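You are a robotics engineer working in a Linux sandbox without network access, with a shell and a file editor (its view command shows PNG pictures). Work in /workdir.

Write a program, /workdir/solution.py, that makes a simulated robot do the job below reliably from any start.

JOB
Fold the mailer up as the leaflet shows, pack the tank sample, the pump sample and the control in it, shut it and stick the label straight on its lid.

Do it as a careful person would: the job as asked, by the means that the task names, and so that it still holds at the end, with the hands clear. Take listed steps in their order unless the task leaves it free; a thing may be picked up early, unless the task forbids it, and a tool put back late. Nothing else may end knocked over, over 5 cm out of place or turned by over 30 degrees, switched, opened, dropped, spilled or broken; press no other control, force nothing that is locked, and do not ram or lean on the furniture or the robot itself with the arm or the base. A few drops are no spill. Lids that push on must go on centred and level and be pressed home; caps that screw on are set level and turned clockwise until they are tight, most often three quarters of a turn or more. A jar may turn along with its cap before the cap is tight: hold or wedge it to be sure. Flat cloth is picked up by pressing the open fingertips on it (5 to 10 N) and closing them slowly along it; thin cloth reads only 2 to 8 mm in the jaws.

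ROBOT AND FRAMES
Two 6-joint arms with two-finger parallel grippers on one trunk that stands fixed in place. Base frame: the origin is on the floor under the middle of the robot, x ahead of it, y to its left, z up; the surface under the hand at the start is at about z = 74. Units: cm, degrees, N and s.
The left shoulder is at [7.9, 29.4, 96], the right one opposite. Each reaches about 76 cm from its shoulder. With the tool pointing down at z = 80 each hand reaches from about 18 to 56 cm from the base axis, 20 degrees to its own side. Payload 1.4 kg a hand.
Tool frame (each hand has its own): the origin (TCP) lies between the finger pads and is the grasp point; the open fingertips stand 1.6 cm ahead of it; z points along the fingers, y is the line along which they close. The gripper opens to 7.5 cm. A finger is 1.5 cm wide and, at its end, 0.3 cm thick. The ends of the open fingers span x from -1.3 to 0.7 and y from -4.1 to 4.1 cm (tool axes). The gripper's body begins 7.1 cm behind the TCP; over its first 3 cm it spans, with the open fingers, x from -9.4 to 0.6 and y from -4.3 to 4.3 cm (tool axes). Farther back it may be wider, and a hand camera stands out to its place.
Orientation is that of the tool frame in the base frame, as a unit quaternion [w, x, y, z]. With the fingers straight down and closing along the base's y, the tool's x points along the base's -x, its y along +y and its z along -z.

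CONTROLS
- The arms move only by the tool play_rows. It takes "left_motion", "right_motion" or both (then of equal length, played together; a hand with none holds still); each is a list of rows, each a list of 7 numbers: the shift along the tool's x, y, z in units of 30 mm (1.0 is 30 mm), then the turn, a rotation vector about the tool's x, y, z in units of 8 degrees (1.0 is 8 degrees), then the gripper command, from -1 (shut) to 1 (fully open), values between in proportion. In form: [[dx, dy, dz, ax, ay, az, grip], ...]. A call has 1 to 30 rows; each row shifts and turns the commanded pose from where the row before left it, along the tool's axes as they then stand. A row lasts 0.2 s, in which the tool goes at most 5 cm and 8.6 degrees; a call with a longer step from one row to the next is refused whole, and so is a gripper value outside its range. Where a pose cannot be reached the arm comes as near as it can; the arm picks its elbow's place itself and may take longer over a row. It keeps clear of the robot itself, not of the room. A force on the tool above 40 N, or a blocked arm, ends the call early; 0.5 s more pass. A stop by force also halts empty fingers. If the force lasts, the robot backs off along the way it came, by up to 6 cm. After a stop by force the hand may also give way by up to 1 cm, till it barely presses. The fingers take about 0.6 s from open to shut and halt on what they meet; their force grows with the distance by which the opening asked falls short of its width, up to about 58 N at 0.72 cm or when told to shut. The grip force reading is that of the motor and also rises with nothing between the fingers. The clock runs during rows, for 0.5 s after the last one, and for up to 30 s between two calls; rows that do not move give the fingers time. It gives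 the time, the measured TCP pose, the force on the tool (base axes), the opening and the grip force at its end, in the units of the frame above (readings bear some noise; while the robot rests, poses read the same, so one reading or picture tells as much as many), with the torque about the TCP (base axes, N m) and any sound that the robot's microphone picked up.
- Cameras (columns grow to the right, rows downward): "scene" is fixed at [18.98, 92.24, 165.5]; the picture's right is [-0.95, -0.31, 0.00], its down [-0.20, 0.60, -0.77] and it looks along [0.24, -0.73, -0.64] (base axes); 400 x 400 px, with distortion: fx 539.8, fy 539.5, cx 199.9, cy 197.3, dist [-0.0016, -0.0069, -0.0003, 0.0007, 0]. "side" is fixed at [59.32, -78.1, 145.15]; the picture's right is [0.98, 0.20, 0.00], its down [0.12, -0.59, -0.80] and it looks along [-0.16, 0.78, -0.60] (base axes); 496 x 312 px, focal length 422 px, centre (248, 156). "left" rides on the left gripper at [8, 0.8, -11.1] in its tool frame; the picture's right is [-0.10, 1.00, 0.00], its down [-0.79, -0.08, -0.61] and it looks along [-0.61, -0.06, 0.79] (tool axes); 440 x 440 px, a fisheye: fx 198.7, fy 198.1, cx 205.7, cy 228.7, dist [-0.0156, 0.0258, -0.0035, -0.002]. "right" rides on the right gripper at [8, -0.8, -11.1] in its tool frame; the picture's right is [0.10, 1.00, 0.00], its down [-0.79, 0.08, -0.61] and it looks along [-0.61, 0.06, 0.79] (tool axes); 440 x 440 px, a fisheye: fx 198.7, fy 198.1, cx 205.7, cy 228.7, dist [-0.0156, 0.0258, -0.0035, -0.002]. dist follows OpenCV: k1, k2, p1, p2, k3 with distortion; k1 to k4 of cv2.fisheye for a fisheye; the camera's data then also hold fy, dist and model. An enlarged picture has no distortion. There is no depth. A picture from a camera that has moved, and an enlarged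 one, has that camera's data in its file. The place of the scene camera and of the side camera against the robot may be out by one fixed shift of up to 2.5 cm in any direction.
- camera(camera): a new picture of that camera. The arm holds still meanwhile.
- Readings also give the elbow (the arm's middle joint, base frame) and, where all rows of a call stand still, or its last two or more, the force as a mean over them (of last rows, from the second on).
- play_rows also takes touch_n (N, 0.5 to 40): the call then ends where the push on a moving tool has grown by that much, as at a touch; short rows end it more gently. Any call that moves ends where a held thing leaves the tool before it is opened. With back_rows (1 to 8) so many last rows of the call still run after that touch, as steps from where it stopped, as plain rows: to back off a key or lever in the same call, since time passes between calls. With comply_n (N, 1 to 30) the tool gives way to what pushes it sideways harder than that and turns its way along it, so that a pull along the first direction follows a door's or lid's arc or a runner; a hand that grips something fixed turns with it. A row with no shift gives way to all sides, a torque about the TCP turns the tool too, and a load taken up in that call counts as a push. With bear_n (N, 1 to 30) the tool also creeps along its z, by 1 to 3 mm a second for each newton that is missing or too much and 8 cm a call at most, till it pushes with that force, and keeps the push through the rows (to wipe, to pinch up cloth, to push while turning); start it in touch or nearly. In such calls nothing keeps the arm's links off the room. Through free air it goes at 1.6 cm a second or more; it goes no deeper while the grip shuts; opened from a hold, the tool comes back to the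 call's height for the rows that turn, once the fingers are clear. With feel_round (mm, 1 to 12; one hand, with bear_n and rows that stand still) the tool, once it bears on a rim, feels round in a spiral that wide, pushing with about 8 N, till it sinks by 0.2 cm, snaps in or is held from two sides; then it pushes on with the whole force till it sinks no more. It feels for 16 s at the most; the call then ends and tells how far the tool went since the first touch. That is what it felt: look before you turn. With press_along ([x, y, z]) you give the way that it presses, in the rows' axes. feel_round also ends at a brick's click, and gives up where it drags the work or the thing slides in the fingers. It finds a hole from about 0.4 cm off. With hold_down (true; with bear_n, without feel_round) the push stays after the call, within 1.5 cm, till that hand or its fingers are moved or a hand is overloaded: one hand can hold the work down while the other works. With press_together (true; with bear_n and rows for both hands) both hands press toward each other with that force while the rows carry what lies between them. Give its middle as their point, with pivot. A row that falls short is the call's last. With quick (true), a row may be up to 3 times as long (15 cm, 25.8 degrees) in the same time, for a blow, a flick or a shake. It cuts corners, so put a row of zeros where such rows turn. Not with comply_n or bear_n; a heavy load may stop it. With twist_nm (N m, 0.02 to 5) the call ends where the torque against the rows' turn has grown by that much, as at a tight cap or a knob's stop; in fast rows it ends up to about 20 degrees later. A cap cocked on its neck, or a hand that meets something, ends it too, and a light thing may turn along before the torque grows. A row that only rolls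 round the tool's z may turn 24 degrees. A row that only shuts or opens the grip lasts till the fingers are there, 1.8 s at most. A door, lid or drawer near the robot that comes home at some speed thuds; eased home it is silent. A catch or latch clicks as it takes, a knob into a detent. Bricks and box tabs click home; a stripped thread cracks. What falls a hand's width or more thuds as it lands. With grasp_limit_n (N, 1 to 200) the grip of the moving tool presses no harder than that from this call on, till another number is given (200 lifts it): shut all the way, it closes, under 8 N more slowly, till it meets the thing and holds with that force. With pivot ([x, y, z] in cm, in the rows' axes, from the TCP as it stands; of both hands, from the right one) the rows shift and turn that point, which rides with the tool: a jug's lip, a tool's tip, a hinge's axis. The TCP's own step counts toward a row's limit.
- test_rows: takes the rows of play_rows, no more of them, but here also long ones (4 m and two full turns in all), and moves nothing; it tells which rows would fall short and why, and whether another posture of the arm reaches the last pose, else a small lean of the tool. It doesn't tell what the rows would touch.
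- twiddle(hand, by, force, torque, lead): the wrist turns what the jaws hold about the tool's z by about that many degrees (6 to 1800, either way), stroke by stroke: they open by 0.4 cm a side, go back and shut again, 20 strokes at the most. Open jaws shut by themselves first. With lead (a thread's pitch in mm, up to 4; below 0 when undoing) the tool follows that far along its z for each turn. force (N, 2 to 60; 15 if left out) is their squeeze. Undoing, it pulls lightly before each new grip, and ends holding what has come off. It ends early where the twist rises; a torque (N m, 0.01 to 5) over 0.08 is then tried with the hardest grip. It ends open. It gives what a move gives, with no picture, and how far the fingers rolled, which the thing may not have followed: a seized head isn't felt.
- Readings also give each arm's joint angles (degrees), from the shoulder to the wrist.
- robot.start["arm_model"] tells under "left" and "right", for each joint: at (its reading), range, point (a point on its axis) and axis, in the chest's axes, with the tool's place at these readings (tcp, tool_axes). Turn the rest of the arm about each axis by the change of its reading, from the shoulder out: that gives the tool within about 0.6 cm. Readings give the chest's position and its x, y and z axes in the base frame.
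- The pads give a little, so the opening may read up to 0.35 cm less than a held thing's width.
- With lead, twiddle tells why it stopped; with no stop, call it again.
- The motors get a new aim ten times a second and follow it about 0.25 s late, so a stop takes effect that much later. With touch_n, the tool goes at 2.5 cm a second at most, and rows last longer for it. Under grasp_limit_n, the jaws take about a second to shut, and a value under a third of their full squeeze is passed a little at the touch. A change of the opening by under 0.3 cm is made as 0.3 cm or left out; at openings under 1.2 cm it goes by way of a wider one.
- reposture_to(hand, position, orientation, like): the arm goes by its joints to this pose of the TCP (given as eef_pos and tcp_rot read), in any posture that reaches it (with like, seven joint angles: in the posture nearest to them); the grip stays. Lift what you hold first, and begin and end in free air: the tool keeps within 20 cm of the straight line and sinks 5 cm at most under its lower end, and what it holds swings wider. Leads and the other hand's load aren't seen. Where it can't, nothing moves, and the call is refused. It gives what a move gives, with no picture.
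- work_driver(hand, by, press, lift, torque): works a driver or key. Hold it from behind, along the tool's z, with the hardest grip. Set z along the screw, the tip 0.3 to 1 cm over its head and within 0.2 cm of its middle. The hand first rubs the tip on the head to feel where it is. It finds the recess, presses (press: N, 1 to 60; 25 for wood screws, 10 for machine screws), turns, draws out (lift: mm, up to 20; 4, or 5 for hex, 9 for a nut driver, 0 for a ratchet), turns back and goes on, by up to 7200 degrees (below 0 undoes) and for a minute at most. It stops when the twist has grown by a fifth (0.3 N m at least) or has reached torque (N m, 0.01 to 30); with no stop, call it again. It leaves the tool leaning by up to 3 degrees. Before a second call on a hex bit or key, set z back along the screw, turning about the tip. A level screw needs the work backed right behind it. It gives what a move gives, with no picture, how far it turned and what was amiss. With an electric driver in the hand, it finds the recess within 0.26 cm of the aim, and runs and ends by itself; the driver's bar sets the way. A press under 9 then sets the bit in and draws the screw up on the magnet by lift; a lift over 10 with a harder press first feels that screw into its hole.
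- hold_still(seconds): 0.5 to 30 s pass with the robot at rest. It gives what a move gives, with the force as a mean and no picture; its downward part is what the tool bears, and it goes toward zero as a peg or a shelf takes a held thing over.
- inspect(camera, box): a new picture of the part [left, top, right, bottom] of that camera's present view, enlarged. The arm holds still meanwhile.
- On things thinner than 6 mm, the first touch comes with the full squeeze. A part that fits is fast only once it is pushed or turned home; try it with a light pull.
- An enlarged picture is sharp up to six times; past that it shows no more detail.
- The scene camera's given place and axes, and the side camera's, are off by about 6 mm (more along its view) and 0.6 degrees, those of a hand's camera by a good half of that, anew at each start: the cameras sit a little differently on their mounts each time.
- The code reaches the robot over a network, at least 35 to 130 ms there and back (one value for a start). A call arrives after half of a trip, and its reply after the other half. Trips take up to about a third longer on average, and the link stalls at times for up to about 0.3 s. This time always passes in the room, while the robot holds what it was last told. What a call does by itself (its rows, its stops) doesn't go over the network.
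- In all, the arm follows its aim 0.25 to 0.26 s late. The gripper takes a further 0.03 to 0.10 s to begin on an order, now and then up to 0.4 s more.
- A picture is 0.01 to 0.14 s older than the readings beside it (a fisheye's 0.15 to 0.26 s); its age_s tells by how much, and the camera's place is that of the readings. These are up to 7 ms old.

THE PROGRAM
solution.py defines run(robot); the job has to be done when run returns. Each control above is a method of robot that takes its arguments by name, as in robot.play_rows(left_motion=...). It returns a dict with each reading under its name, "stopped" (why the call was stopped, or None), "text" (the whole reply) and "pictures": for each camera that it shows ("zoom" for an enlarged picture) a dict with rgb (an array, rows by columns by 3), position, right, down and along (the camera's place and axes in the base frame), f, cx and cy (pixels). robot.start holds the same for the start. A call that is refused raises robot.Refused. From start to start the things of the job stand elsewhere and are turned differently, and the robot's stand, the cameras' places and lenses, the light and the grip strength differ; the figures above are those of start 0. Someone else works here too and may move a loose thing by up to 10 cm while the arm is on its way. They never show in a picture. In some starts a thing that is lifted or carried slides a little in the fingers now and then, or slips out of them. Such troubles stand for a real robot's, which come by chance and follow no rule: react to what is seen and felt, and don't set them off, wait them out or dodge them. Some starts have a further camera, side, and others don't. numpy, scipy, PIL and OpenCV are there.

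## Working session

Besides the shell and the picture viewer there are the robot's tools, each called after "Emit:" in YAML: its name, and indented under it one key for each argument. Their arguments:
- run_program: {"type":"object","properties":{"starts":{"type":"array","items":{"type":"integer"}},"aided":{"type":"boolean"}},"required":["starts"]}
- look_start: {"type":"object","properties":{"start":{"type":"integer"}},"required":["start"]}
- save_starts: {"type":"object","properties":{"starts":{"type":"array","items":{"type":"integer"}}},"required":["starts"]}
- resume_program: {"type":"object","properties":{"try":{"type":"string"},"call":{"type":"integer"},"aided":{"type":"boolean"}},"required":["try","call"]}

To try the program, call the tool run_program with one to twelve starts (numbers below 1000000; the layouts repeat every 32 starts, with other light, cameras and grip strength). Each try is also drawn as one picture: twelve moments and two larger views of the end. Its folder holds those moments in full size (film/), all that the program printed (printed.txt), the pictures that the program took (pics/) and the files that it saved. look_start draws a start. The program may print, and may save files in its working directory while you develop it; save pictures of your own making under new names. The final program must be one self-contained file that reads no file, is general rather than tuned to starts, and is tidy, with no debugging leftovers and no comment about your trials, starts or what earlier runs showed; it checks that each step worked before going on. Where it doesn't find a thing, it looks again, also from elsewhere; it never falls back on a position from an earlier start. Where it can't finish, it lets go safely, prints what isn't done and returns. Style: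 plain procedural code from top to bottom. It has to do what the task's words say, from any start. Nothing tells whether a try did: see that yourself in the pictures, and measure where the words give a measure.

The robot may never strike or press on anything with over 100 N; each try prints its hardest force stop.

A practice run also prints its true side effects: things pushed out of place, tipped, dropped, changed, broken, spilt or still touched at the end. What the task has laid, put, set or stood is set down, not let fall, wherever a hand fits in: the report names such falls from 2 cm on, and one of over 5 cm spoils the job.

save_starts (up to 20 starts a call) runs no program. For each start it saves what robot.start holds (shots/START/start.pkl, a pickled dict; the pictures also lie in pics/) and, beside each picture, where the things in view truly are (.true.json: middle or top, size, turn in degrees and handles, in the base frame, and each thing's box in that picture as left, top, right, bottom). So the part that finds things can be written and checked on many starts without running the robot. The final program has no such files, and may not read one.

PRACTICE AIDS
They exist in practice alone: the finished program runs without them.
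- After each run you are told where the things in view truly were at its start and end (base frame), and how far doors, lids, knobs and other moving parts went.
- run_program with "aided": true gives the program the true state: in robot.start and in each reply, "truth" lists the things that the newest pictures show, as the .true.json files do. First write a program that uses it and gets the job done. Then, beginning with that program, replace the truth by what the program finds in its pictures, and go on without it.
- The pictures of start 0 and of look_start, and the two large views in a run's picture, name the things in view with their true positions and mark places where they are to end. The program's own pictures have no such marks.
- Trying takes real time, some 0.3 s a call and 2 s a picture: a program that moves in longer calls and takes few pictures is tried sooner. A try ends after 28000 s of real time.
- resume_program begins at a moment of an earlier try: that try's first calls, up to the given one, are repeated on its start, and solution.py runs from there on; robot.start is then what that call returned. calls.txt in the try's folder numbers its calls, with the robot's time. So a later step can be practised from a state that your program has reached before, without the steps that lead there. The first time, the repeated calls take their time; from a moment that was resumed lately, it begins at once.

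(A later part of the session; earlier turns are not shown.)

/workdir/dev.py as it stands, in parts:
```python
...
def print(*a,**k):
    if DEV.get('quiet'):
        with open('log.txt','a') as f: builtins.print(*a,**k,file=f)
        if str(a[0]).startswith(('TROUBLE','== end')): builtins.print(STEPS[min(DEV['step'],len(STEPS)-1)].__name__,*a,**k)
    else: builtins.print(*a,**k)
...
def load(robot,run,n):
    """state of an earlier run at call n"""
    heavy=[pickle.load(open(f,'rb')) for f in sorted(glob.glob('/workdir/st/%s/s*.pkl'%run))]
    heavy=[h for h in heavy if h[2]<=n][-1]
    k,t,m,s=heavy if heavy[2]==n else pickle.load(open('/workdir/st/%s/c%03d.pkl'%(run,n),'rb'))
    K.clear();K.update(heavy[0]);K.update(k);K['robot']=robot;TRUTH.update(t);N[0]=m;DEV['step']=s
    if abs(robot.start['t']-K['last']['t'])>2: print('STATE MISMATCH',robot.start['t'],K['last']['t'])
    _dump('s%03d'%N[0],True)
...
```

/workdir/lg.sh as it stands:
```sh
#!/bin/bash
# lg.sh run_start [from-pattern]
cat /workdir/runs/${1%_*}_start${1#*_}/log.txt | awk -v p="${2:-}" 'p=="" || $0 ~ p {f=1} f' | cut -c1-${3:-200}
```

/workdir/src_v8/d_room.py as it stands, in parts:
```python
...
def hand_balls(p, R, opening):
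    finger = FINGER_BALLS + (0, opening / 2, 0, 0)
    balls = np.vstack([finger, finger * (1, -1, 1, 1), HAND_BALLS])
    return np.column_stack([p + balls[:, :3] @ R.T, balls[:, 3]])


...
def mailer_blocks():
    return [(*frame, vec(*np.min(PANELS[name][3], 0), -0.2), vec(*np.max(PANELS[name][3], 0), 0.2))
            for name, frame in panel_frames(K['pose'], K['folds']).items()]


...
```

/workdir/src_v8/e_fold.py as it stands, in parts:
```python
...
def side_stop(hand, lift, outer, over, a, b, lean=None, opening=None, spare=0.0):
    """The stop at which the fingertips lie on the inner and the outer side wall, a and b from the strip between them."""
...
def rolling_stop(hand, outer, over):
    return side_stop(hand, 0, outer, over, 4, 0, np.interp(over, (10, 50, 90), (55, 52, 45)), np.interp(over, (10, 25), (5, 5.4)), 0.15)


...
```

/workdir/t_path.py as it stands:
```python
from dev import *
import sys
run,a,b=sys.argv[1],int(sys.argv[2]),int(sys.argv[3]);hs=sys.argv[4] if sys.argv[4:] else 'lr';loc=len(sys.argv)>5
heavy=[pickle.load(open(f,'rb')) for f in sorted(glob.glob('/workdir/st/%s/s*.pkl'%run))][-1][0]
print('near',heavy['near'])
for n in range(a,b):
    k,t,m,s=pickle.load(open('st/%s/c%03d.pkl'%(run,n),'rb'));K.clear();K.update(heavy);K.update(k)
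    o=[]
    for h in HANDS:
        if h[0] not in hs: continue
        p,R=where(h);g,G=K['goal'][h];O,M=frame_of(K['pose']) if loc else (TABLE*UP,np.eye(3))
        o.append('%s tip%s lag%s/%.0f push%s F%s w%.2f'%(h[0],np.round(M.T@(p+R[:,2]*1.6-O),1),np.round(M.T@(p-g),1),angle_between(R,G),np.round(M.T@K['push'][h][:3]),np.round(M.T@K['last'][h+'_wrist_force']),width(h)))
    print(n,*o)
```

```bash
cd /workdir; cat src/f_lid.py src/d_room.py src/d_mailer.py
```

```text
# ---------------------------------------------------------------- shutting

# How far the lid is tilted and its tuck flap folded while the hands change; a flap that is folded farther traps the wing.
LID_TILT, RIDGE = 30, 108


def lid_grips(hand, opening):
    """Stops that bring the fingers in from the side, over the flat tuck flap and down onto the lid."""
    origin, axes = panel_frame('lid')
    R = axes @ tool((-ACROSS[hand] * sin(30), -cos(30), 0), (ACROSS[hand], 0, 0))
    return [tip_at(origin + axes @ vec(x * ACROSS[hand], y, 0), R, opening) for x, y in ((15, 22), (11, 22), (4, 21.6), (-0.5, 19.2))]


def hold_lid(hand):
    stops = lid_grips(hand, 4.5)
    travel(hand, *stops[:2], speed=3)
    follow(hand, stops[2:], speed=1.5, rest=1)
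    settle(hand)
    follow(hand, [stops[-1], backed(stops[-1], 0, 0)], rest=3)
    need(width(hand) > 0.08, f'the {hand} hand missed the lid')
    shift(hand, 0, push=-7 * UP)


def leave_lid(hand):
    shift(hand, 0, push=0)
    follow(hand, lid_grips(hand, 4.5)[::-1], speed=2)


def wing_stop(hand, fold):
    name, R = hand + ' wing', side_tool(hand, 60, np.interp(fold, (30, 140), (0, 32)))
    return tip_at(touching(name, ACROSS[hand] * 11.3, 16.9, R, {name: fold}), R)


def crease_wing(hand):
    """Sweep the lid's wing round with the shut fingers, so far that it will stand square by itself."""
    start = K['folds'].get(hand + ' wing', 0) - 25
    travel(hand, backed(wing_stop(hand, start), 6), wing_stop(hand, start), speed=3)
    sweep(hand, hand + ' wing', lambda fold: wing_stop(hand, fold), start, 155, 7, DWELL)
    ease_off(hand, [wing_stop(hand, fold) for fold in (140, 120, 100, 85, 68)])
    follow(hand, [backed(wing_stop(hand, 68), 7)], rest=1)


def astride(name, x, y, R, folds, spare=0.0):
    """The stop at which the front fingertip lies on a flap of the lid, and the rear one behind the lid with room to spare."""
    origin, axes = panel_frame('lid', folds)
    front = 1 if R[:, 1] @ axes[:, 2] > 0 else -1
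    tip = touching(name, x, y, R, folds, (front,))
    opening = (axes[:, 2] @ (tip - origin) + CARD / 2) / (axes[:, 2] @ R[:, 1] * front)
    return tip_at(tip, R, max(SHUT, opening + spare), front)


def wing_pinch(hand, fold, lid=None):
    name, side, lid = hand + ' wing', ACROSS[hand], K['folds'].get('lid', 0) if lid is None else lid
    R = panel_frame('lid', {'lid': lid})[1] @ tool((-side * cos(22), -sin(22), np.interp(fold, (0, 60, 145, 174), (0.12, 0, 0, 0.08))), (0, -1, 0))
    return astride(name, side * np.interp(fold, (60, 120), (11.2, 10.4)), np.interp(fold, (60, 120), (15.0, 14.3)), R, {name: fold, 'lid': lid},
                   np.interp(fold, (0, 60, 110, 145), (0, 1.8, 1.8, 0)))


def take_wing(hand):
    """Sweep a wing round with the front finger and pinch it onto the lid, which gives this hand a hold of the lid."""
    other, start = OTHER[hand], K['folds'].get(hand + ' wing', 0) - 25
    travel(hand, backed(wing_pinch(hand, start), 7), wing_pinch(hand, start), speed=3)
    sweep(hand, hand + ' wing', lambda fold: wing_pinch(hand, fold), start, 112, 7)
    play({hand: [wing_pinch(hand, fold) for fold in (128, 145, 160)], other: [(*K['goal'][other], None)] * 3}, speed=0.5,
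         push={hand: way(-2 * ACROSS[hand], 0, 0), other: -5 * UP}, rest=1)
    follow(hand, [backed(wing_pinch(hand, 174), 0, 0)], push=0, speed=0.5, rest=3)
    need(width(hand) > 0.35, f'the {hand} hand missed the wing')
    shift(hand, 0, push=-5 * UP)
    K['folds'][hand + ' wing'] = 174


def tuck_grip(hand, fold, opening, out=0.0):
    origin, axes = panel_frame('tuck', {'tuck': fold})
    R = axes @ tool((-ACROSS[hand] * sin(30), -cos(30), 0), (ACROSS[hand], 0, 0))
    return tip_at(origin + axes @ vec(0, 22.3 + out, 0), R, opening)


def break_tuck(hand):
    """Take the tuck flap alone and bend it forward, which softens its crease."""
    shift(hand, 0, push=0)
    set_jaws(hand, 2)
    follow(hand, [tuck_grip(hand, 0, 2), tuck_grip(hand, 0, 0)], rest=2)
    follow(hand, [tuck_grip(hand, fold, 0) for fold in (15, 30, 45, 60)], turning=5, rest=12)
    follow(hand, [tuck_grip(hand, 45, 0), tuck_grip(hand, 33, 0), tuck_grip(hand, 33, 3), tuck_grip(hand, 33, 3), tuck_grip(hand, 33, 3, 6)], speed=2)
    K['folds']['tuck'] = 30


def tilt_lid(hand):
    follow(hand, [backed(wing_pinch(hand, 174, lid), 0, 0) for lid in (10, 20, LID_TILT)], push=-5 * UP, turning=4, rest=1)
    K['folds']['lid'] = LID_TILT - 4


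def ridge_stop(hand, lid, tuck, spare=0.0):
    return astride('tuck', 0, 24.7, upright_tool(hand, 28, lid - LID_TILT), {'lid': lid, 'tuck': tuck}, spare)


def take_ridge(hand):
    """With the lid tilted by the other hand, sweep the tuck flap over with the front finger and stay astride of it."""
    def stop(tuck):
        return ridge_stop(hand, K['folds']['lid'] + 3, tuck, np.interp(tuck, (-20, 20, 85, RIDGE), (0, 2.5, 2, 0)))

    start = K['folds']['tuck'] - 25
    p, R, wide = stop(start)
    travel(hand, (p + 6 * UP, R, wide), (p, R, wide), speed=3)
    sweep(hand, 'tuck', stop, start, RIDGE, 9)
    K['folds'].update(lid=K['folds']['lid'] + 2, tuck=RIDGE - 3)


def free_wing(hand):
    play({each: [(*K['goal'][each], None)] for each in HANDS}, push={hand: -3 * UP, OTHER[hand]: -4 * UP}, rest=1)
    follow(hand, [wing_pinch(hand, fold) for fold in (160, 145, 128, 112, 96, 80)], push=0, speed=0.6)
    follow(hand, [backed(wing_pinch(hand, 80), 8)], rest=1)
    K['folds'][hand + ' wing'] = 92


def behind_stops(hand):
    R = side_tool(hand, 52, -5)
    return [tip_at(place(x * ACROSS[hand], y, z), R) for x, y, z in ((12, 9, 7), (2, 7.6, 1.5), (1, 6.4, 0.7), (1, 6.0, 0.2))]


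def stand_behind(hand):
    """Set the shut fingers on the table behind the mailer, as a stop for it."""
    stops = behind_stops(hand)
    travel(hand, *stops[:2], speed=3)
    follow(hand, stops[2:3], speed=0.8)
    settle(hand)
    follow(hand, stops[3:], speed=0.4)
    shift(hand, 0, push=-16 * UP)


def tuck_in(hand, tuck=130):
    """Bring the lid down with the tuck flap held in, let the flap go behind the front wall and press the lid home."""
    other, pose = OTHER[hand], K['pose']
    shift(hand, 0, push=-2.5 * UP)
    for lid in [each for each in (31, 38, 45, 52, 59, 65) if each > K['folds']['lid'] - 7] + [70]:
        back = way(0, np.interp(lid, (30, 55), (0, 2.5)), 0)
        K['pose'] = beside(pose, 0, max(0, -lag(other)[:3] @ way(0, 1, 0)))
        play({hand: [ridge_stop(hand, lid, tuck)], other: [(*K['goal'][other], None)]}, speed=0.6, turning=4,
             push={hand: back - 2.5 * UP, other: -1.5 * back - 14 * UP})
    p, R, wide = ridge_stop(hand, 70, tuck)
    rear = 1 if R[:, 1] @ way(0, 1, 0) > 0 else -1
    origin, axes = panel_frame('lid', {'lid': 70})
    along = (p + R @ vec(0, rear * wide / 2, 1.6) - origin) @ axes[:, 1]

    def press(lid, forward, opening):
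        R = upright_tool(hand, 28, forward)
        return tip_at(touching('lid', 0, along, R, {'lid': lid}, (rear,)), R, opening, rear)

    play({hand: [press(71, 36, wide + 0.6), press(73, 25, wide + 1.4), press(76, 12, 6.5)], other: [(*K['goal'][other], None)] * 3},
         speed=0.4, turning=3, rest=1, push={hand: -4 * UP, other: -12 * UP})
    follow(hand, [press(lid, 12, 6.5) for lid in (83, 90)], speed=0.6, push=-10 * UP, rest=DWELL)
    shift(hand, 0, push=0)
    shift(hand, 3 * UP, speed=0.6)
    shift(hand, way(0, -3, 10))
    shift(other, way(0, 0.5, 0.5), push=0)
    shift(other, way(2 * ACROSS[other], 2.5, 1))
    shift(other, way(10 * ACROSS[other], 0, 10), rest=1)
    K['folds'].update({'lid': 90, 'tuck': 90, 'left wing': 90, 'right wing': 90})


# ---------------------------------------------------------------- room to move

# A finger and the rest of the hand as balls (x, y, z, radius) in the tool frame.
FINGER_BALLS = np.array([(0, 0.1, 1.0, 0.7), (-0.5, 0.2, -0.2, 1.1), (-1.1, 0.3, -1.6, 1.7), (-0.6, 0.8, -3.6, 1.5),
                         (-3.2, 0.3, -3.7, 1.7), (-0.7, 1.3, -5.7, 1.7), (-3.5, 0.7, -5.9, 1.7), (-6, 0.4, -6, 1.5)])
HAND_BALLS = np.array([(x, y, -8.6, 2.2) for x in (-7.6, -4.4, -1.2) for y in (-2.8, 0, 2.8)]
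                      + [(-4.4, 0, z, 3.5) for z in (-12.5, -15.5, -18.5)] + [(2, 0, -13.3, 1.3), (5, 0, -12.3, 1.3), (8, 0, -11.3, 2.2)])
# The robot keeps its hands off its trunk as if their fingers were open.
TRUNK = (vec(0, 0, TABLE), np.eye(3), vec(-20, -70, -20), vec(17, 70, 10))
PANEL_GRIDS = {name: np.array([(x, y, 0) for x in np.linspace(low[0], high[0], int((high[0] - low[0]) / 3.5) + 2)
                               for y in np.linspace(low[1], high[1], int((high[1] - low[1]) / 3.5) + 2)])
               for name, panel in PANELS.items() for low, high in [(np.min(panel[3], 0), np.max(panel[3], 0))]}
JAR_RADIUS, JAR_HEIGHT, FEEDER_HEIGHT = 1.8, 3.4, 7.5


def hand_balls(p, R, opening):
    finger = FINGER_BALLS + (0, opening / 2, 0, 0)
    balls = np.vstack([finger, finger * (1, -1, 1, 1), HAND_BALLS])
    return np.column_stack([p + balls[:, :3] @ R.T, balls[:, 3]])


def arm_balls(hand, q, opening, first=2):
    """The hand and the arm's links from a joint on, as balls."""
    a, A, points, _ = forward(hand, q)
    links = np.vstack([np.linspace(points[j], points[j + 1], 7 if j < 3 else 3) for j in range(first, 5)])
    return np.vstack([hand_balls(*true_pose(hand, a, A, q), opening), np.column_stack([links, np.full(len(links), 4.3)])])


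def jar_block(spot):
    return vec(*spot[:2], TABLE), np.eye(3), vec(-JAR_RADIUS, -JAR_RADIUS, 0), vec(JAR_RADIUS, JAR_RADIUS, JAR_HEIGHT)


def feeder_block():
    return (*frame_of(K['label']), vec(-6, -4, 0), vec(6, 10.3, FEEDER_HEIGHT))


def standing_things():
    """The feeder and the jars that stand on the table, as blocks: origin, axes, lowest and highest corner."""
    return [jar_block(spot) for spot in K['jars'].values()] + ([] if K['label'] is None else [feeder_block()])


def mailer_blocks():
    return [(*frame, vec(*np.min(PANELS[name][3], 0), -0.2), vec(*np.max(PANELS[name][3], 0), 0.2))
            for name, frame in panel_frames(K['pose'], K['folds']).items()]


def mailer_balls(base=None, folds=None):
    """The mailer as small balls."""
    points = np.vstack([origin + PANEL_GRIDS[name] @ axes.T for name in PANELS for origin, axes in [panel_frame(name, folds, base)]])
    return np.column_stack([points, np.full(len(points), 0.2)])


def moved(balls, pose):
    """Balls that were laid out with the mailer at the origin, for the mailer at a pose."""
    return np.column_stack([balls[:, :3] @ spin(UP, pose[2]).T + (pose[0], pose[1], 0), balls[:, 3]])


def gap(balls, blocks):
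    """The least distance from balls to blocks."""
    origin, axes, low, high = (np.array(part) for part in zip(*blocks))
    local = np.einsum('bnk,bkj->bnj', balls[None, :, :3] - origin[:, None], axes)
    beyond = np.maximum(np.maximum(low[:, None] - local, local - high[:, None]), 0)
    return (np.linalg.norm(beyond, axis=2) - balls[:, 3]).min()


def gap_between(balls, others):
    return (np.linalg.norm(balls[:, None, :3] - others[None, :, :3], axis=2) - balls[:, 3:] - others[:, 3]).min()


def travel(hand, stop, *further, hanging=0.0, **options):
    """Take a hand to a stop round whatever is in the way, and on through further stops. Something may hang from its tips."""
    fell_behind(hand)
    blocks = standing_things() + mailer_blocks() + [TRUNK]
    other = arm_balls(OTHER[hand], reading(OTHER[hand])[2], width(OTHER[hand]))
    opening = K['opening'][hand]
    wide = max(opening, stop[2] or 0)

    def room(q):
        balls, (p, R, _, _) = arm_balls(hand, q, wide), forward(hand, q)
        if hanging:
            balls = np.vstack([balls, np.r_[p + R[:, 2] * hanging, hanging]])
        return min(gap(balls, blocks), (balls[:, 2] - balls[:, 3]).min() - TABLE, gap_between(balls, other) - 1.5,
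                   gap(hand_balls(p, R, OPEN), [TRUNK]))

    def squeeze(postures):
        """By how much a way through postures comes too near to anything, but for what its ends force on it."""
        steps = np.vstack([np.linspace(a, b, int(np.abs(b - a).max() / 0.07) + 2) for a, b in zip(postures, postures[1:])])
        rooms, along = np.array([room(q) for q in steps]), np.r_[0, np.cumsum(np.abs(np.diff(steps, axis=0)).max(1))]
        wanted = np.minimum(np.minimum(rooms[0] + 5 * along, rooms[-1] + 5 * (along[-1] - along)), 3.0)
        return (wanted - rooms + 3 * np.maximum(np.minimum(wanted, 0.8) - rooms, 0)).max()

    (a, A), (b, B, _) = K['goal'][hand], stop
    leave, enter = ([[]] + [[posture(hand, p + by, R)] for by in (-7 * R[:, 2], 7 * UP, 13 * UP - 4 * R[:, 2], vec(0, 13 * SIDE[hand], 3))]
                    for p, R in ((a, A), (b, B)))
    ways = sorted((first + last for first in leave for last in enter), key=len)
    ways += [first + [posture(hand, *parking(hand, 0)[:2])] + last for first in leave for last in enter]
    start, (end, miss), best = K['command'][hand][2], posture(hand, b, B), (np.inf, None)
    need(miss < 1.5, f'the {hand} hand cannot reach where it has to go')
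    for vias in ways:
        if best[0] > 0.4 and all(miss < 0.5 for _, miss in vias):
            postures = [start] + [q for q, _ in vias] + [end]
            best = min(best, (squeeze(postures), postures), key=lambda way_: way_[0])
    if best[0] > 1.5:
        print('   squeeze', hand, round(best[0], 1))
    steps = [q for a, b in zip(best[1], best[1][1:]) for q in np.linspace(a, b, int(np.abs(b - a).max() / 0.13) + 2)[1:]]
    stops = [(*true_pose(hand, *forward(hand, q)[:2], q), opening if 2 * k < len(steps) else stop[2]) for k, q in enumerate(steps[:-1])]
    follow(hand, stops + [stop, *further], **{'speed': 4, **options})
    if fell_behind(hand):
        follow(hand, [stop, *further][-1:], speed=2, rest=1)


# ---------------------------------------------------------------- the mailer's panels

def both_sides(half):
    return half + [(-x, y) for x, y in half[::-1]]


# Each panel on the flat blank: what it hangs on, a point of its crease, the way outward from it, and its outline.
PANELS = {'base': (None, (0, 0), (0, 0), both_sides([(8.79, -5.15), (8.79, 5.15)])),
          'front': ('base', (0, -5.15), (0, -1), both_sides([(8.5, -10.87), (8.5, -5.15)])),
          'back': ('base', (0, 5.15), (0, 1), both_sides([(8.5, 5.15), (8.5, 10.95)])),
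          'lid': ('back', (0, 10.95), (0, 1), both_sides([(7.7, 10.95), (7.7, 20.9)])),
          'tuck': ('lid', (0, 20.9), (0, 1), both_sides([(7.27, 20.9), (7.27, 23.7), (7.1, 24.55), (6.62, 25.28),
                                                         (5.9, 25.76), (5.07, 25.93)]))}
for side_name, s_ in (('right', 1), ('left', -1)):
    for name_, parent_, hinge_, outline_ in (
            ('front ear', 'front', (8.48, -8), [(8.48, -10.7), (10.67, -10.53), (13.2, -9.07), (13.2, -5.78), (8.48, -5.45)]),
            ('back ear', 'back', (8.48, 8), [(8.48, 5.45), (13.2, 5.78), (13.2, 9.07), (10.67, 10.53), (8.48, 10.7)]),
            ('outer', 'base', (8.79, 0), [(8.79, -5.25), (14.6, -5.25), (14.6, 5.25), (8.79, 5.25)]),
            ('top', side_name + ' outer', (14.6, 0), [(14.6, -4.9), (15.24, -4.85), (15.24, 4.85), (14.6, 4.9)]),
            ('inner', side_name + ' top', (15.24, 0), [(15.24, -4.82), (20.88, -4.53), (20.88, 4.53), (15.24, 4.82)]),
            ('wing', 'lid', (7.64, 16), [(7.64, 11.2), (8.9, 11.45), (9.95, 12.1), (11.0, 13.1), (11.9, 14.25),
                                         (12.6, 15.35), (12.6, 18.41), (7.64, 20.25)])):
        PANELS[side_name + ' ' + name_] = (parent_, (s_ * hinge_[0], hinge_[1]), (s_, 0), [(s_ * x, y) for x, y in outline_][::s_])
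ACROSS = {'right': 1, 'left': -1}
SPRING = 20


def panel_frame(name, folds=None, base=None):
    """Origin and axes that take a point of the flat blank (z from the card's middle) to where it is on a panel."""
    parent, hinge, outward, _ = PANELS[name]
    if parent is None:
        origin, axes = frame_of(K['pose']) if base is None else base
        return origin + axes[:, 2] * CARD / 2, axes
    origin, axes = panel_frame(parent, folds, base)
    angle = folds[name] if folds and name in folds else K['folds'].get(name, 0.0)
    fold, hinge = spin((outward[1], -outward[0], 0), angle), vec(*hinge, 0)
    return origin + axes @ (hinge - fold @ hinge), axes @ fold


def panel_frames(pose, folds):
    """The frames of all panels at once."""
    origin, axes = frame_of(pose)
    frames = {'base': (origin + UP * CARD / 2, axes)}
    for name, (parent, hinge, outward, _) in list(PANELS.items())[1:]:
        (origin, axes), hinge = frames[parent], vec(*hinge, 0)
        fold = turn(vec(outward[1], -outward[0], 0) * np.radians(folds.get(name, 0.0)))
        frames[name] = origin + axes @ (hinge - fold @ hinge), axes @ fold
    return frames


def on_panel(name, x, y, z=0.0, folds=None, base=None):
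    origin, axes = panel_frame(name, folds, base)
    return origin + axes @ vec(x, y, z)


def place(x, y, z):
    """A point given in the mailer's frame."""
    origin, axes = frame_of(K['pose'])
    return origin + axes @ vec(x, y, z)


def way(x, y, z):
    """A direction given in the mailer's frame."""
    return frame_of(K['pose'])[1] @ vec(x, y, z)


def tip_at(point, R, opening=SHUT, finger=0, depth=1.6):
    """The stop at which a fingertip (finger 1 or -1 by its side along the tool's y, 0 for the middle) is at a point."""
    return point - R @ vec(0, finger * opening / 2, depth), R, opening
```

```bash
cd /workdir; ./lg.sh 123_165 '== 8' 60 | cut -c1-220; diff src_v8/i_plan.py src/i_plan.py; grep -n "def beside" -A6 src/*.py; grep -n "def park\|def parked\|def parking\|def overview\|def showing\|def views_of\|def fixed_views\|def look" -A12 src/b_cam.py src/c_survey.py | cut -d- -f3- | head -130
```

```text
== 8 fold_left_side call 272 t=457 wall=1555
   ! 280 stopped in row 12 (left hand): the force on the too
TROUBLE 282 fold_left_side the left hand was stopped (stoppe
   #294 [39.2 -5.1 -96] err [0.3 -0.1 0.6] q83/61  fr=89(88)
   #298 [39.2 -5.1 -96] err [0.3 -0.1 0.5] q83/63  ~bk=88(88
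TROUBLE 317 fold_left_side the left side wall did not click 
   #324 [36.7 -7.1 -72] err [0.3 0 -0.4] q89/72  fr=89(89) ~
   #327 [36.7 -7.1 -72] err [0.3 0 -0.3] q89/73  ~bk=88(88)
   #336 [39.1 -5.1 -95] err [0.3 0 0.2]  
   ! 341 stopped in row 27 (left hand): the held thing left 
   ! 349 heard: click
== 9 pack_jars call 353 t=607 wall=2016
   #362 [36.7 -3.9 -102] err [0.4 -0.1 0.7] q82/74  bk=89(92
   #366 [36.7 -3.9 -102] err [0.4 -0.1 0.7] q86/69  bk=89(92
   #376 [42.1 -1.7 -92] err [0.4 -0.1 0.4] q87/65  lid=4 Lwi
   #382 [39.1 -0.2 -91] err [0.6 0 0.8] q87/69 
   #389 [39.2 -0.3 -91] err [0.3 0.1 0]   bk=90(91) lid=1
   #391 tank sample [57.63 32.73] err [-0.08 0.28]
   #399 [39.2 -0.3 -91] err [0.3 0 -0.1] q81/72  bk=90(91)
   #402 behind left [2 -2.47 4.99] 8.5
   #409 tank sample [42.02 -3.52] err [0.21 2.32]
   #413 [40.9 -17.4 -96] err [0.4 -0.1 0.2] q85/72  ~bk=90(9
   #417 [40.9 -17.4 -96] err [0.4 -0.1 0.3] q86/72  ~bk=90(9
   #427 [40.8 -1.9 -91] err [0.3 0 -0.1] q82/64  Ltop=84 Lwi
   #433 [38.9 -0.5 -90] err [0.6 0.2 -0.9] q78/63 tilt 2
   #440 [39.1 -0.6 -91] err [0.3 0 0.1] q87/73  bk=90(91) Li
   #442 pump sample [53.82 44.43] err [-0.09 0.08]
   #450 [39.1 -0.6 -91] err [0.3 0 0] q78/70  bk=90(91)
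   #453 behind left [2.25 -2.17 4.86] 8.2
   #460 pump sample [39.76 -0.14] err [0.24 -0.1]
   #464 [40.9 -15.2 -95] err [0.4 -0.2 0] q89/68  ~bk=90(90)
   #467 [40.9 -15.2 -95] err [0.3 -0.1 0.2] q91/72  ~bk=90(9
   #477 [41.7 -1.6 -91] err [0.2 0 -0.2] q86/61  lid=5 Lwing
   #483 [39.5 -0.4 -90] err [0.3 0.1 0] q81/63 
   #490 [39.6 -0.5 -90] err [0.2 0.1 -0.6] q87/73  bk=90(90)
   #492 control [51.06 33.16] err [-0.05 0.1]
   #499 [39.6 -0.5 -90] err [0.3 0 -1] q84/70  bk=90(90)
   #507 control [39.6 4.59] err [0.18 -0.07]
   #512 [41.7 -9.7 -95] err [0.3 -0.1 -0.1] q88/72  bk=90(90
   #514 [41.7 -9.7 -95] err [0.3 -0.1 0.1]   bk=90(90)
   #524 [41.6 -1.7 -91] err [0.2 0 0.1] q86/64  lid=5 Lwing=
   #530 [39.2 -0.5 -90] err [0.5 0.2 -0.6] q77/64 
   #537 [39.4 -0.6 -91] err [0.3 0.1 -0.4] q85/70  bk=90(89)
== 10 fold_right_wing call 537 t=808 wall=2479
   #541 [39.4 -0.6 -91] err [0.3 0.1 0] q85/72  bk=90(92) li
== 11 shut_lid call 562 t=852 wall=2578
   #566 [40 -1 -91] err [0.3 -0.4 0.6]   ~bk=90(89) ~lid=0(1
   #590 [40.1 -1.7 -92] err [0 0.1 -0.4]   tuck=29(34) Lwing
   #594 [39.9 -1.6 -93] err [0 0 0.2]   lid=26(29) tuck=29(3
   #607 [40.2 -1.7 -93] err [0.1 0 -0.3]   lid=29(30) tuck=1
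   #631 [40.1 -2 -92] err [0.3 0 0.8]   lid=92(91) tuck=88(9
== 12 stick_label call 631 t=944 wall=2823
   #636 label [57.35 -16.26 -90.03] err [0.23 0.29 0.74]
   #645 [40.1 -2 -92] err [0.2 0.1 1.1]   lid=92(89)
   #682 [40.1 -1.9 -92] err [0.1 -0.2 0.9]  
The label is 0.2 cm from its place and turned by 0 degrees.
== end call 688 t=1031 wall=2971
30c30
<         stops += [side_stop(hand, *moment) for moment in (OUTSIDE, LEVEL, (0, 90, 90, 4, 0, 45, 5.4), (0, 90, 180, 4, 3.8))]
---
>         stops += [side_stop(hand, *moment) for moment in (OUTSIDE, UNDER, LEVEL, (0, 90, 90, 4, 0, 45, 5.4), (0, 90, 180, 4, 3.8))]
116,118c116,119
<                     + 0.7 * sum(gap(balls, [jar]) < 0.8 for jar in jars))
<             best = min(best, (cost, poses, balls), key=lambda option: option[0])
<     return best[1:]
---
>                     + 0.7 * sum(gap(balls, [jar]) < 0.8 for jar in jars) + 4 * (turning * K['turning'] < 0))
>             best = min(best, (cost, turning, poses, balls), key=lambda option: option[0])
>     K['turning'] = best[1]
>     return best[2:]
163c164
<         play({hand: stops[hand][:1] for hand in HANDS}, push={hand: -10 * UP for hand in HANDS})
---
>         play({hand: stops[hand][:1] * 3 for hand in HANDS}, push={hand: [-force * UP for force in (3, 6, 9)] for hand in HANDS})
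167,168c168
<         play({hand: stops[hand][1:] for hand in HANDS}, speed=2.5, rest=2,
<              push={hand: [6.5 * drag - 10 * UP for drag in drags[hand]] for hand in HANDS})
---
>         play({hand: stops[hand][1:] for hand in HANDS}, speed=2, push={hand: [6 * drag - 9 * UP for drag in drags[hand]] for hand in HANDS})
src/b_cam.py:190:def beside(pose, x, y, yaw=0.0):
src/b_cam.py-191-    """A pose shifted along its own axes and turned."""
src/b_cam.py-192-    return pose + np.r_[spin(UP, pose[2])[:2, :2] @ (x, y), yaw]
src/b_cam.py-193-
src/b_cam.py-194-
src/b_cam.py-195-def fit_camera_to_blank(view, pose, reaches, tilt=0.2):
src/b_cam.py-196-    """Move the camera till the blank's outline fits: the view, the fit's weight matrix and the edge points used."""
src/b_cam.py:75:def look(camera, at=None, size=46.0):
    """A new view. A fixed camera's view can be enlarged to so many cm round a point."""
    if camera in HANDS:
        time.sleep(0.4)  # the picture is older than the readings, and the soft arm swings for a moment
        return with_arms(hand_view(camera, call('camera', camera=camera)['pictures'][camera]))
    whole, box = aim_of(camera), (0, 0, 0, 0)
    if at is not None:
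        u, half = project(whole, at)[0], size / 2 * whole['f'][0] / np.linalg.norm(at - whole['p'])
        box = np.clip(np.r_[u - half, u + half], 0, np.tile(whole['rgb'].shape[1::-1], 2)).astype(int).tolist()
    if min(box[2] - box[0], box[3] - box[1]) > 20:
        picture = call('inspect', camera=camera, box=box)['pictures']['zoom']
    else:
        picture = call('camera', camera=camera)['pictures'][camera]

src/b_cam.py:104:def fixed_views(at=None, size=46.0):
    return [look(camera, at, size) for camera in K['fixed']]


src/b_cam.py:108:def showing(points):
    """The cameras that show a good part of some points, each with its share. A hand that pushes is too bent to measure with."""
    cameras = list(K['fixed']) + [hand for hand in HANDS if not K['push'][hand].any() and hand != K['holder']]
    shares = {camera: share_shown(aim_of(camera), points) for camera in cameras}
    return {camera: share for camera, share in shares.items() if share > 0.25}


src/b_cam.py:115:def views_of(points, margin=8.0):
    middle = (points.min(0) + points.max(0)) / 2
    return [look(camera, middle, 2 * np.linalg.norm(points - middle, axis=1).max() + margin) for camera in showing(points)]


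def blueness(rgb):
    f = rgb.astype(np.float32)
    return cv2.GaussianBlur(f[..., 2] - f[..., 0], (0, 0), 0.6)


def sample(image, pixels):
    return map_coordinates(image, [pixels[..., 1], pixels[..., 0]], order=1, mode='nearest')


src/c_survey.py:51:def parking(hand, swing=None):
    """The stop at which a hand waits, with its arm swung out to the side by so many degrees."""
    out, foot = spin(UP, SIDE[hand] * (K['swing'][hand] if swing is None else swing)), vec(8, 29.5 * SIDE[hand], 98)
    return foot + out @ vec(18, 10.5 * SIDE[hand], 0), out @ tool(-UP, (-1, 0.3 * SIDE[hand], 0)), OPEN


def best_swing(hand):
    """The swing at which a waiting arm hides least of the table from the fixed cameras."""
    table = np.mgrid[28:64:4.0, -30:35:4.0, TABLE:TABLE + 7:6.0].reshape(3, -1).T

    def shown(swing):
        arms = arm_balls(hand, posture(hand, *parking(hand, swing)[:2])[0], OPEN, 1)
        return sum(share_shown(dict(aim_of(camera), arms=arms), table) for camera in K['fixed']) - 0.001 * swing

src/c_survey.py:68:def parked(hand):
    return np.linalg.norm(K['goal'][hand][0] - parking(hand)[0]) < 1


src/c_survey.py:72:def park(*hands):
    for hand in hands:
        if not parked(hand):
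            travel(hand, parking(hand), rest=1)


def way_out(hand):
    """Stops by which a hand that is high over the table goes to wait."""
    return [parking(hand, swing) for swing in np.linspace(0, K['swing'][hand], 3)]


# Stands of a hand over the blank: the fingers' lean ahead and inward, the camera's azimuth and the height.
STANDS = ((0.1, 0.1, 170, 17), (0.7, 0.1, 180, 13), (0.5, 0.7, 130, 13), (0, 0.9, 90, 13), (0, 0.1, 95, 13), (0.3, 0.4, 215, 13))

src/c_survey.py:106:def overview(hand):
    """A hand's view from high over its own side of the table."""
    travel(hand, (vec(38, 25 * SIDE[hand], 96), tool((0.35, 0, -1), (-1, 0, 0)), OPEN), rest=1)
    return look(hand)


def calibrate_on_blank():
    """Find the flat blank, and use it to bring both arms and the fixed cameras into one frame."""
    K.update(sights=[], tips={}, error={hand: ERROR_MEAN.copy() for hand in HANDS}, swing={hand: best_swing(hand) for hand in HANDS})
    for hand in HANDS:
        resume_from_reading(hand)
    play({hand: way_out(hand) for hand in HANDS}, rest=1)
    views = fixed_views()
```

```bash
cd /workdir; ./lg.sh 123_165 '== 8' 200 | head -14; python3 t_path.py 123_165 272 324 l loc | cut -c1-200 | head -60
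```

```text
== 8 fold_left_side call 272 t=457 wall=1555
   ! 280 stopped in row 12 (left hand): the force on the tool passed its limit at 40 N (the readings are from after the stop); the commanded pose is now the measured one
TROUBLE 282 fold_left_side the left hand was stopped (stopped in row 12 (left hand): the force on the tool passed its limit at 40 N (the 
   #294 [39.2 -5.1 -96] err [0.3 -0.1 0.6] q83/61  fr=89(88) ~bk=88(88) ~LfrE=86 ~LbkE=90 ~Louter=65(46) ~Ltop=1(21) ~Linner=0(-0) ~Lwing=23
   #298 [39.2 -5.1 -96] err [0.3 -0.1 0.5] q83/63  ~bk=88(88)
TROUBLE 317 fold_left_side the left side wall did not click home
   #324 [36.7 -7.1 -72] err [0.3 0 -0.4] q89/72  fr=89(89) ~bk=88(88) ~LbkE=84 ~Louter=51(51) ~Ltop=8(4) ~Linner=1(4) ~Lwing=78
   #327 [36.7 -7.1 -72] err [0.3 0 -0.3] q89/73  ~bk=88(88)
   #336 [39.1 -5.1 -95] err [0.3 0 0.2]  
   ! 341 stopped in row 27 (left hand): the held thing left the tool; the commanded pose is now the measured one
   ! 349 heard: click
== 9 pack_jars call 353 t=607 wall=2016
   #362 [36.7 -3.9 -102] err [0.4 -0.1 0.7] q82/74  bk=89(92) LfrE=89 ~LbkE=89 Louter=90 Ltop=81 Linner=98 Lwing=84
   #366 [36.7 -3.9 -102] err [0.4 -0.1 0.7] q86/69  bk=89(92)
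near 26.25
272 l tip[-19.1 1.1 7.9] lag[0.2 0 0]/0 push[0 0 0] F[0 -2 1] w4.70
273 l tip[-24 0 11.5] lag[0.1 0 -0.2]/0 push[0 0 0] F[-1 1 0] w1.00
274 l tip[-24 0 11.5] lag[0 0 -0.2]/0 push[0 0 0] F[0 2 -1] w1.00
275 l tip[-20.8 0 6.8] lag[0.2 0 0.2]/0 push[0 0 0] F[0 -1 1] w5.00
276 l tip[-14.5 0 7.7] lag[-0.2 0 -0.1]/1 push[0 0 0] F[-2 -3 2] w5.00
277 l tip[-14.5 0 7.7] lag[-0.2 0 -0.1]/1 push[0 0 0] F[-2 0 0] w5.00
278 l tip[-12 1 7.9] lag[-1.9 0.9 -0.6]/4 push[2 0 0] F[-12 -4 2] w4.96
279 l tip[-8.6 1.4 4.9] lag[-2.3 1.4 0.1]/4 push[0 0 -4] F[-13 -3 10] w5.33
280 l tip[-9.1 1.3 2.7] lag[0 0 0]/0 push[0 0 0] F[-2 0 1] w4.40
281 l tip[-9.3 1.4 2.6] lag[-0.2 0.1 -0.1]/1 push[0 0 0] F[-1 1 -2] w4.40
282 l tip[-9.5 1.5 2.5] lag[-0.3 0.1 -0.2]/1 push[0 0 0] F[-2 -1 -1] w4.40
283 l tip[-9.5 1.4 2.5] lag[-0.3 0.1 -0.2]/1 push[0 0 0] F[-2 1 0] w4.40
284 l tip[-9.3 1.5 3] lag[-0.2 0.1 0.3]/1 push[0 0 0] F[-1 -2 0] w5.55
285 l tip[-14.4 -2.9 6.2] lag[-0.1 0.6 -0.2]/1 push[0 0 0] F[0 2 -5] w5.62
286 l tip[-51.4 -33.2 22.4] lag[0.2 0.2 0]/1 push[0 0 0] F[-1 1 -1] w7.51
287 l tip[-51.4 -33.2 22.4] lag[0.2 0.2 0]/1 push[0 0 0] F[0 0 -1] w7.51
288 l tip[-51.4 -33.2 22.4] lag[0.2 0.2 0]/1 push[0 0 0] F[-1 0 -1] w7.51
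289 l tip[-51.4 -33.2 22.4] lag[0.2 0.2 0]/1 push[0 0 0] F[0 0 -1] w7.51
290 l tip[-51.4 -33.2 22.4] lag[0.2 0.2 0]/1 push[0 0 0] F[-1 0 0] w7.51
291 l tip[-51.4 -33.2 22.4] lag[0.2 0.2 0]/1 push[0 0 0] F[-1 0 0] w7.51
292 l tip[-51.4 -33.2 22.4] lag[0.2 0.2 0]/1 push[0 0 0] F[-1 0 0] w7.51
293 l tip[-51.4 -33.2 22.4] lag[0.2 0.2 0]/1 push[0 0 0] F[-1 0 0] w7.51
294 l tip[-51.4 -33.3 22.4] lag[0.2 0.2 0]/1 push[0 0 0] F[-1 0 0] w7.51
295 l tip[-51.4 -33.3 22.4] lag[0.2 0.2 0]/1 push[0 0 0] F[-1 0 0] w7.51
296 l tip[-51.4 -33.3 22.4] lag[0.2 0.2 0]/1 push[0 0 0] F[-1 0 0] w7.51
297 l tip[-51.4 -33.3 22.4] lag[0.2 0.2 0]/1 push[0 0 0] F[-1 0 0] w7.51
298 l tip[-51.4 -33.4 22.4] lag[0.2 0.2 0]/1 push[0 0 0] F[-1 0 0] w7.51
299 l tip[-51.4 -33.4 22.4] lag[0.2 0.2 0]/0 push[0 0 0] F[0 1 -1] w7.51
300 l tip[-51.4 -33.4 22.4] lag[0.2 0.2 0]/0 push[0 0 0] F[0 1 -2] w7.51
301 l tip[-51.4 -33.4 22.4] lag[0.2 0.2 0]/0 push[0 0 0] F[0 1 0] w7.51
302 l tip[-51.4 -33.4 22.4] lag[0.2 0.2 0]/0 push[0 0 0] F[-1 1 -1] w7.51
303 l tip[-17.5 -0.4 7.1] lag[0 0 0.3]/0 push[0 0 0] F[0 -3 2] w5.29
304 l tip[-9.2 -0.3 8.8] lag[0.3 -0.3 0.5]/2 push[2 0 0] F[-2 -2 0] w5.29
305 l tip[-6.2 1.7 8] lag[0 1.6 3]/6 push[0 0 -4] F[-10 -5 16] w5.22
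306 l tip[-8.8 0.6 2.7] lag[-1 0.6 -1.1]/2 push[0 0 -17] F[-8 -6 19] w4.51
307 l tip[-8.6 0.1 3.2] lag[-0.1 0.1 1.2]/5 push[0 0 -3] F[-11 -10 12] w3.48
308 l tip[-8.7 0.1 3.2] lag[-0.2 0.1 1.2]/5 push[0 0 -3] F[-6 -5 8] w3.51
309 l tip[-8.7 0.1 3.2] lag[-0.2 0.1 1.1]/4 push[0 0 -3] F[-6 -5 8] w3.51
310 l tip[-8.5 0.2 3.2] lag[0.1 0.2 1.1]/2 push[0 0 -3] F[-1 -2 11] w3.40
311 l tip[-8.1 0.3 3.2] lag[0.4 0.3 1.1]/1 push[0 0 -3] F[0 -1 10] w3.40
312 l tip[-8.1 0.3 3.1] lag[0.4 0.3 1.1]/1 push[0 0 -3] F[-1 -1 9] w3.40
313 l tip[-6.4 1.2 3] lag[1.5 1.2 1]/4 push[0 0 -10] F[2 1 13] w3.44
314 l tip[-6.7 1.4 3.1] lag[1.2 1.3 1.1]/5 push[0 0 0] F[2 1 1] w3.44
315 l tip[-6.7 1.4 3.1] lag[1.2 1.3 1.1]/4 push[0 0 0] F[2 0 2] w3.44
316 l tip[-6.9 1.3 3] lag[1 1.2 1]/4 push[0 0 0] F[1 1 2] w4.62
317 l tip[-7.5 -4.1 8.7] lag[0 0.2 0.1]/0 push[0 0 0] F[2 2 -3] w4.62
318 l tip[-7.5 -4.2 8.7] lag[0 0.2 0]/0 push[0 0 0] F[1 0 0] w4.62
319 l tip[-7.6 -4.2 8.6] lag[-0.1 0.1 0]/0 push[0 0 0] F[1 1 0] w5.85
320 l tip[-7.2 -8.9 15.1] lag[-0.2 -0.2 -0.3]/1 push[0 0 0] F[-1 0 -2] w5.85
321 l tip[-51.7 -33.4 22.5] lag[0 0.2 0.1]/1 push[0 0 0] F[-1 1 0] w7.51
322 l tip[-51.7 -33.4 22.5] lag[0 0.2 0.1]/1 push[0 0 0] F[-1 1 0] w7.51
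323 l tip[-51.7 -33.4 22.5] lag[0 0.2 0.1]/1 push[0 0 0] F[-1 1 0] w7.51
```

```bash
cd /workdir; cat > t_wing.py <<'E'
import sys; sys.path.insert(0,'/workdir')
from dev import *
k,t,m,s=pickle.load(open('st/123_165/s272.pkl','rb'));K.update(k)
K['pose']=np.zeros(3);K['folds']={'front':88,'back':88}
body=np.array([(x,y,z,0) for x in np.arange(-9.4,0.7,0.5) for y in (-4.3,-2,0,2,4.3) for z in (-7.1,-8.5,-10.1)])
def show(n,stop):
    p,R,w=stop
    B=np.column_stack([p+body[:,:3]@R.T,body[:,3]])
    hb=hand_balls(p,R,w);out=[]
    for lid in (0,6,-6):
        K['folds']['lid']=lid
        blocks=[b for nme,b in zip(PANELS,mailer_blocks()) if nme in('left wing','lid','tuck')]
        out+=[gap(B,blocks),gap(hb[:16],blocks)]
    L=B[:,:3]-(0,0,74);near=L[L[:,1]>4.5]
    print(n,np.round(out,1),'ymax %.1f'%L[:,1].max(), near[near[:,0].argmax()] if len(near) else '')
h='left'
for o,v in ((65,12),(76,12),(88,12),(90,23),(90,37),(90,50),(90,63),(90,77),(90,90)): show((o,v),rolling_stop(h,o,v))
for a in ((100,3,2.5),(115,1.8,4),(130,4,3.8),(155,4,3.8)): show(a,side_stop(h,0,90,*a))
E
python3 t_wing.py; ls views | grep 123_165 | sed -n 30,60p | tr '\n' ' '; ls runs/123_start165/film
```

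```text
(65, 12) [8.2 4.4 7.9 3.8 8.6 4.9] ymax 5.7 [-20.73 4.72 17.71]
(76, 12) [6.7 3.5 6.4 2.9 7.1 4.2] ymax 5.7 [-18.81 4.72 18.27]
(88, 12) [5.1 2.7 4.7 1.9 5.5 3.5] ymax 5.7 [-16.63 4.72 18.45]
(90, 23) [4.2 2 3.9 1.3 4.6 2.8] ymax 5.6 [-15.46 4.65 18.26]
(90, 37) [3.6 1.7 3.2 0.9 4 2.6] ymax 5.2 [-14.64 4.74 18.15]
(90, 50) [3 1.8 2.6 0.8 3.4 2.7] ymax 4.8 [-14.01 4.84 17.9]
(90, 63) [2.3 2 1.9 1.1 2.9 2.9] ymax 4.5 
(90, 77) [1.9 2.3 1.4 1.4 2.7 3.2] ymax 4.1 
(90, 90) [2 2.6 1.2 1.8 2.8 3.4] ymax 3.7 
(100, 3, 2.5) [2.2 2.8 1.3 2 3.1 3.6] ymax 3.4 
(115, 1.8, 4) [4 3.3 3.6 2.8 4.5 3.8] ymax 3.1 
(130, 4, 3.8) [2.3 2.9 1.3 2.3 3.2 3.4] ymax 3.1 
(155, 4, 3.8) [2.3 3 1.4 2.3 3.2 3.5] ymax 3.1 
123_165_060_right.pkl 123_165_068_scene.pkl 123_165_069_side.pkl 123_165_070_left.pkl 123_165_071_right.pkl 123_165_078_scene.pkl 123_165_079_side.pkl 123_165_080_left.pkl 123_165_081_right.pkl 123_165_088_scene.pkl 123_165_089_side.pkl 123_165_090_left.pkl 123_165_091_right.pkl 123_165_098_scene.pkl 123_165_099_side.pkl 123_165_100_left.pkl 123_165_101_right.pkl 123_165_108_scene.pkl 123_165_109_side.pkl 123_165_110_left.pkl 123_165_111_right.pkl 123_165_113_scene.pkl 123_165_114_side.pkl 123_165_115_left.pkl 123_165_116_right.pkl 123_165_131_scene.pkl 123_165_132_side.pkl 123_165_133_right.pkl 123_165_139_scene.pkl 123_165_140_side.pkl 123_165_141_right.pkl 00_0s.png
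01_35s.png
02_64s.png
03_126s.png
04_179s.png
05_257s.png
06_320s.png
07_455s.png
08_612s.png
09_755s.png
10_886s.png
11_1032s.png
```

```bash
cd /workdir; ./lg.sh 123_165 '== 7' 200 | head -12; ls views | grep 123_165_2[6-9] | tr '\n' ' '; RAW=1 python3 showv.py 3 420 $(ls views | grep -E '123_165_(27[01]|29[2-4])' | sed 's/_[a-z]*\.pkl//' | tail -6)
```

```text
== 7 fold_left_ears call 223 t=388 wall=1295
   #226 [41.8 -9 -91] err [0.4 -0.1 -0.2]  tilt 3 ~fr=88 bk=87(87) RfrE=89 ~RbkE=89 Router=90 Rtop=90 Rinner=90
   #239 [39.3 -5.3 -97] err [0.2 -0.5 0.3] q89/70 tilt 4
   #256 [40.4 -5.5 -99] err [0.4 0 0.7]  tilt 2 ~LbkE=79(87) ~Lwing=7
   #263 [38.8 -4.7 -95] err [0.6 -0.1 0.5] q86/73 tilt 3 Lwing=16
   #272 [39.1 -4.8 -96] err [0.3 -0.3 0.6]  tilt 2 ~LfrE=104(85)
== 8 fold_left_side call 272 t=457 wall=1555
   ! 280 stopped in row 12 (left hand): the force on the tool passed its limit at 40 N (the readings are from after the stop); the commanded pose is now the measured one
TROUBLE 282 fold_left_side the left hand was stopped (stopped in row 12 (left hand): the force on the tool passed its limit at 40 N (the 
   #294 [39.2 -5.1 -96] err [0.3 -0.1 0.6] q83/61  fr=89(88) ~bk=88(88) ~LfrE=86 ~LbkE=90 ~Louter=65(46) ~Ltop=1(21) ~Linner=0(-0) ~Lwing=23
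   #298 [39.2 -5.1 -96] err [0.3 -0.1 0.5] q83/63  ~bk=88(88)
TROUBLE 317 fold_left_side the left side wall did not click home
123_165_261_scene.pkl 123_165_262_side.pkl 123_165_263_left.pkl 123_165_270_scene.pkl 123_165_271_side.pkl 123_165_272_left.pkl 123_165_291_scene.pkl 123_165_292_side.pkl 123_165_293_left.pkl 123_165_294_right.pkl 123_165_295_scene.pkl 123_165_296_side.pkl 123_165_297_left.pkl 123_165_298_right.pkl 
```

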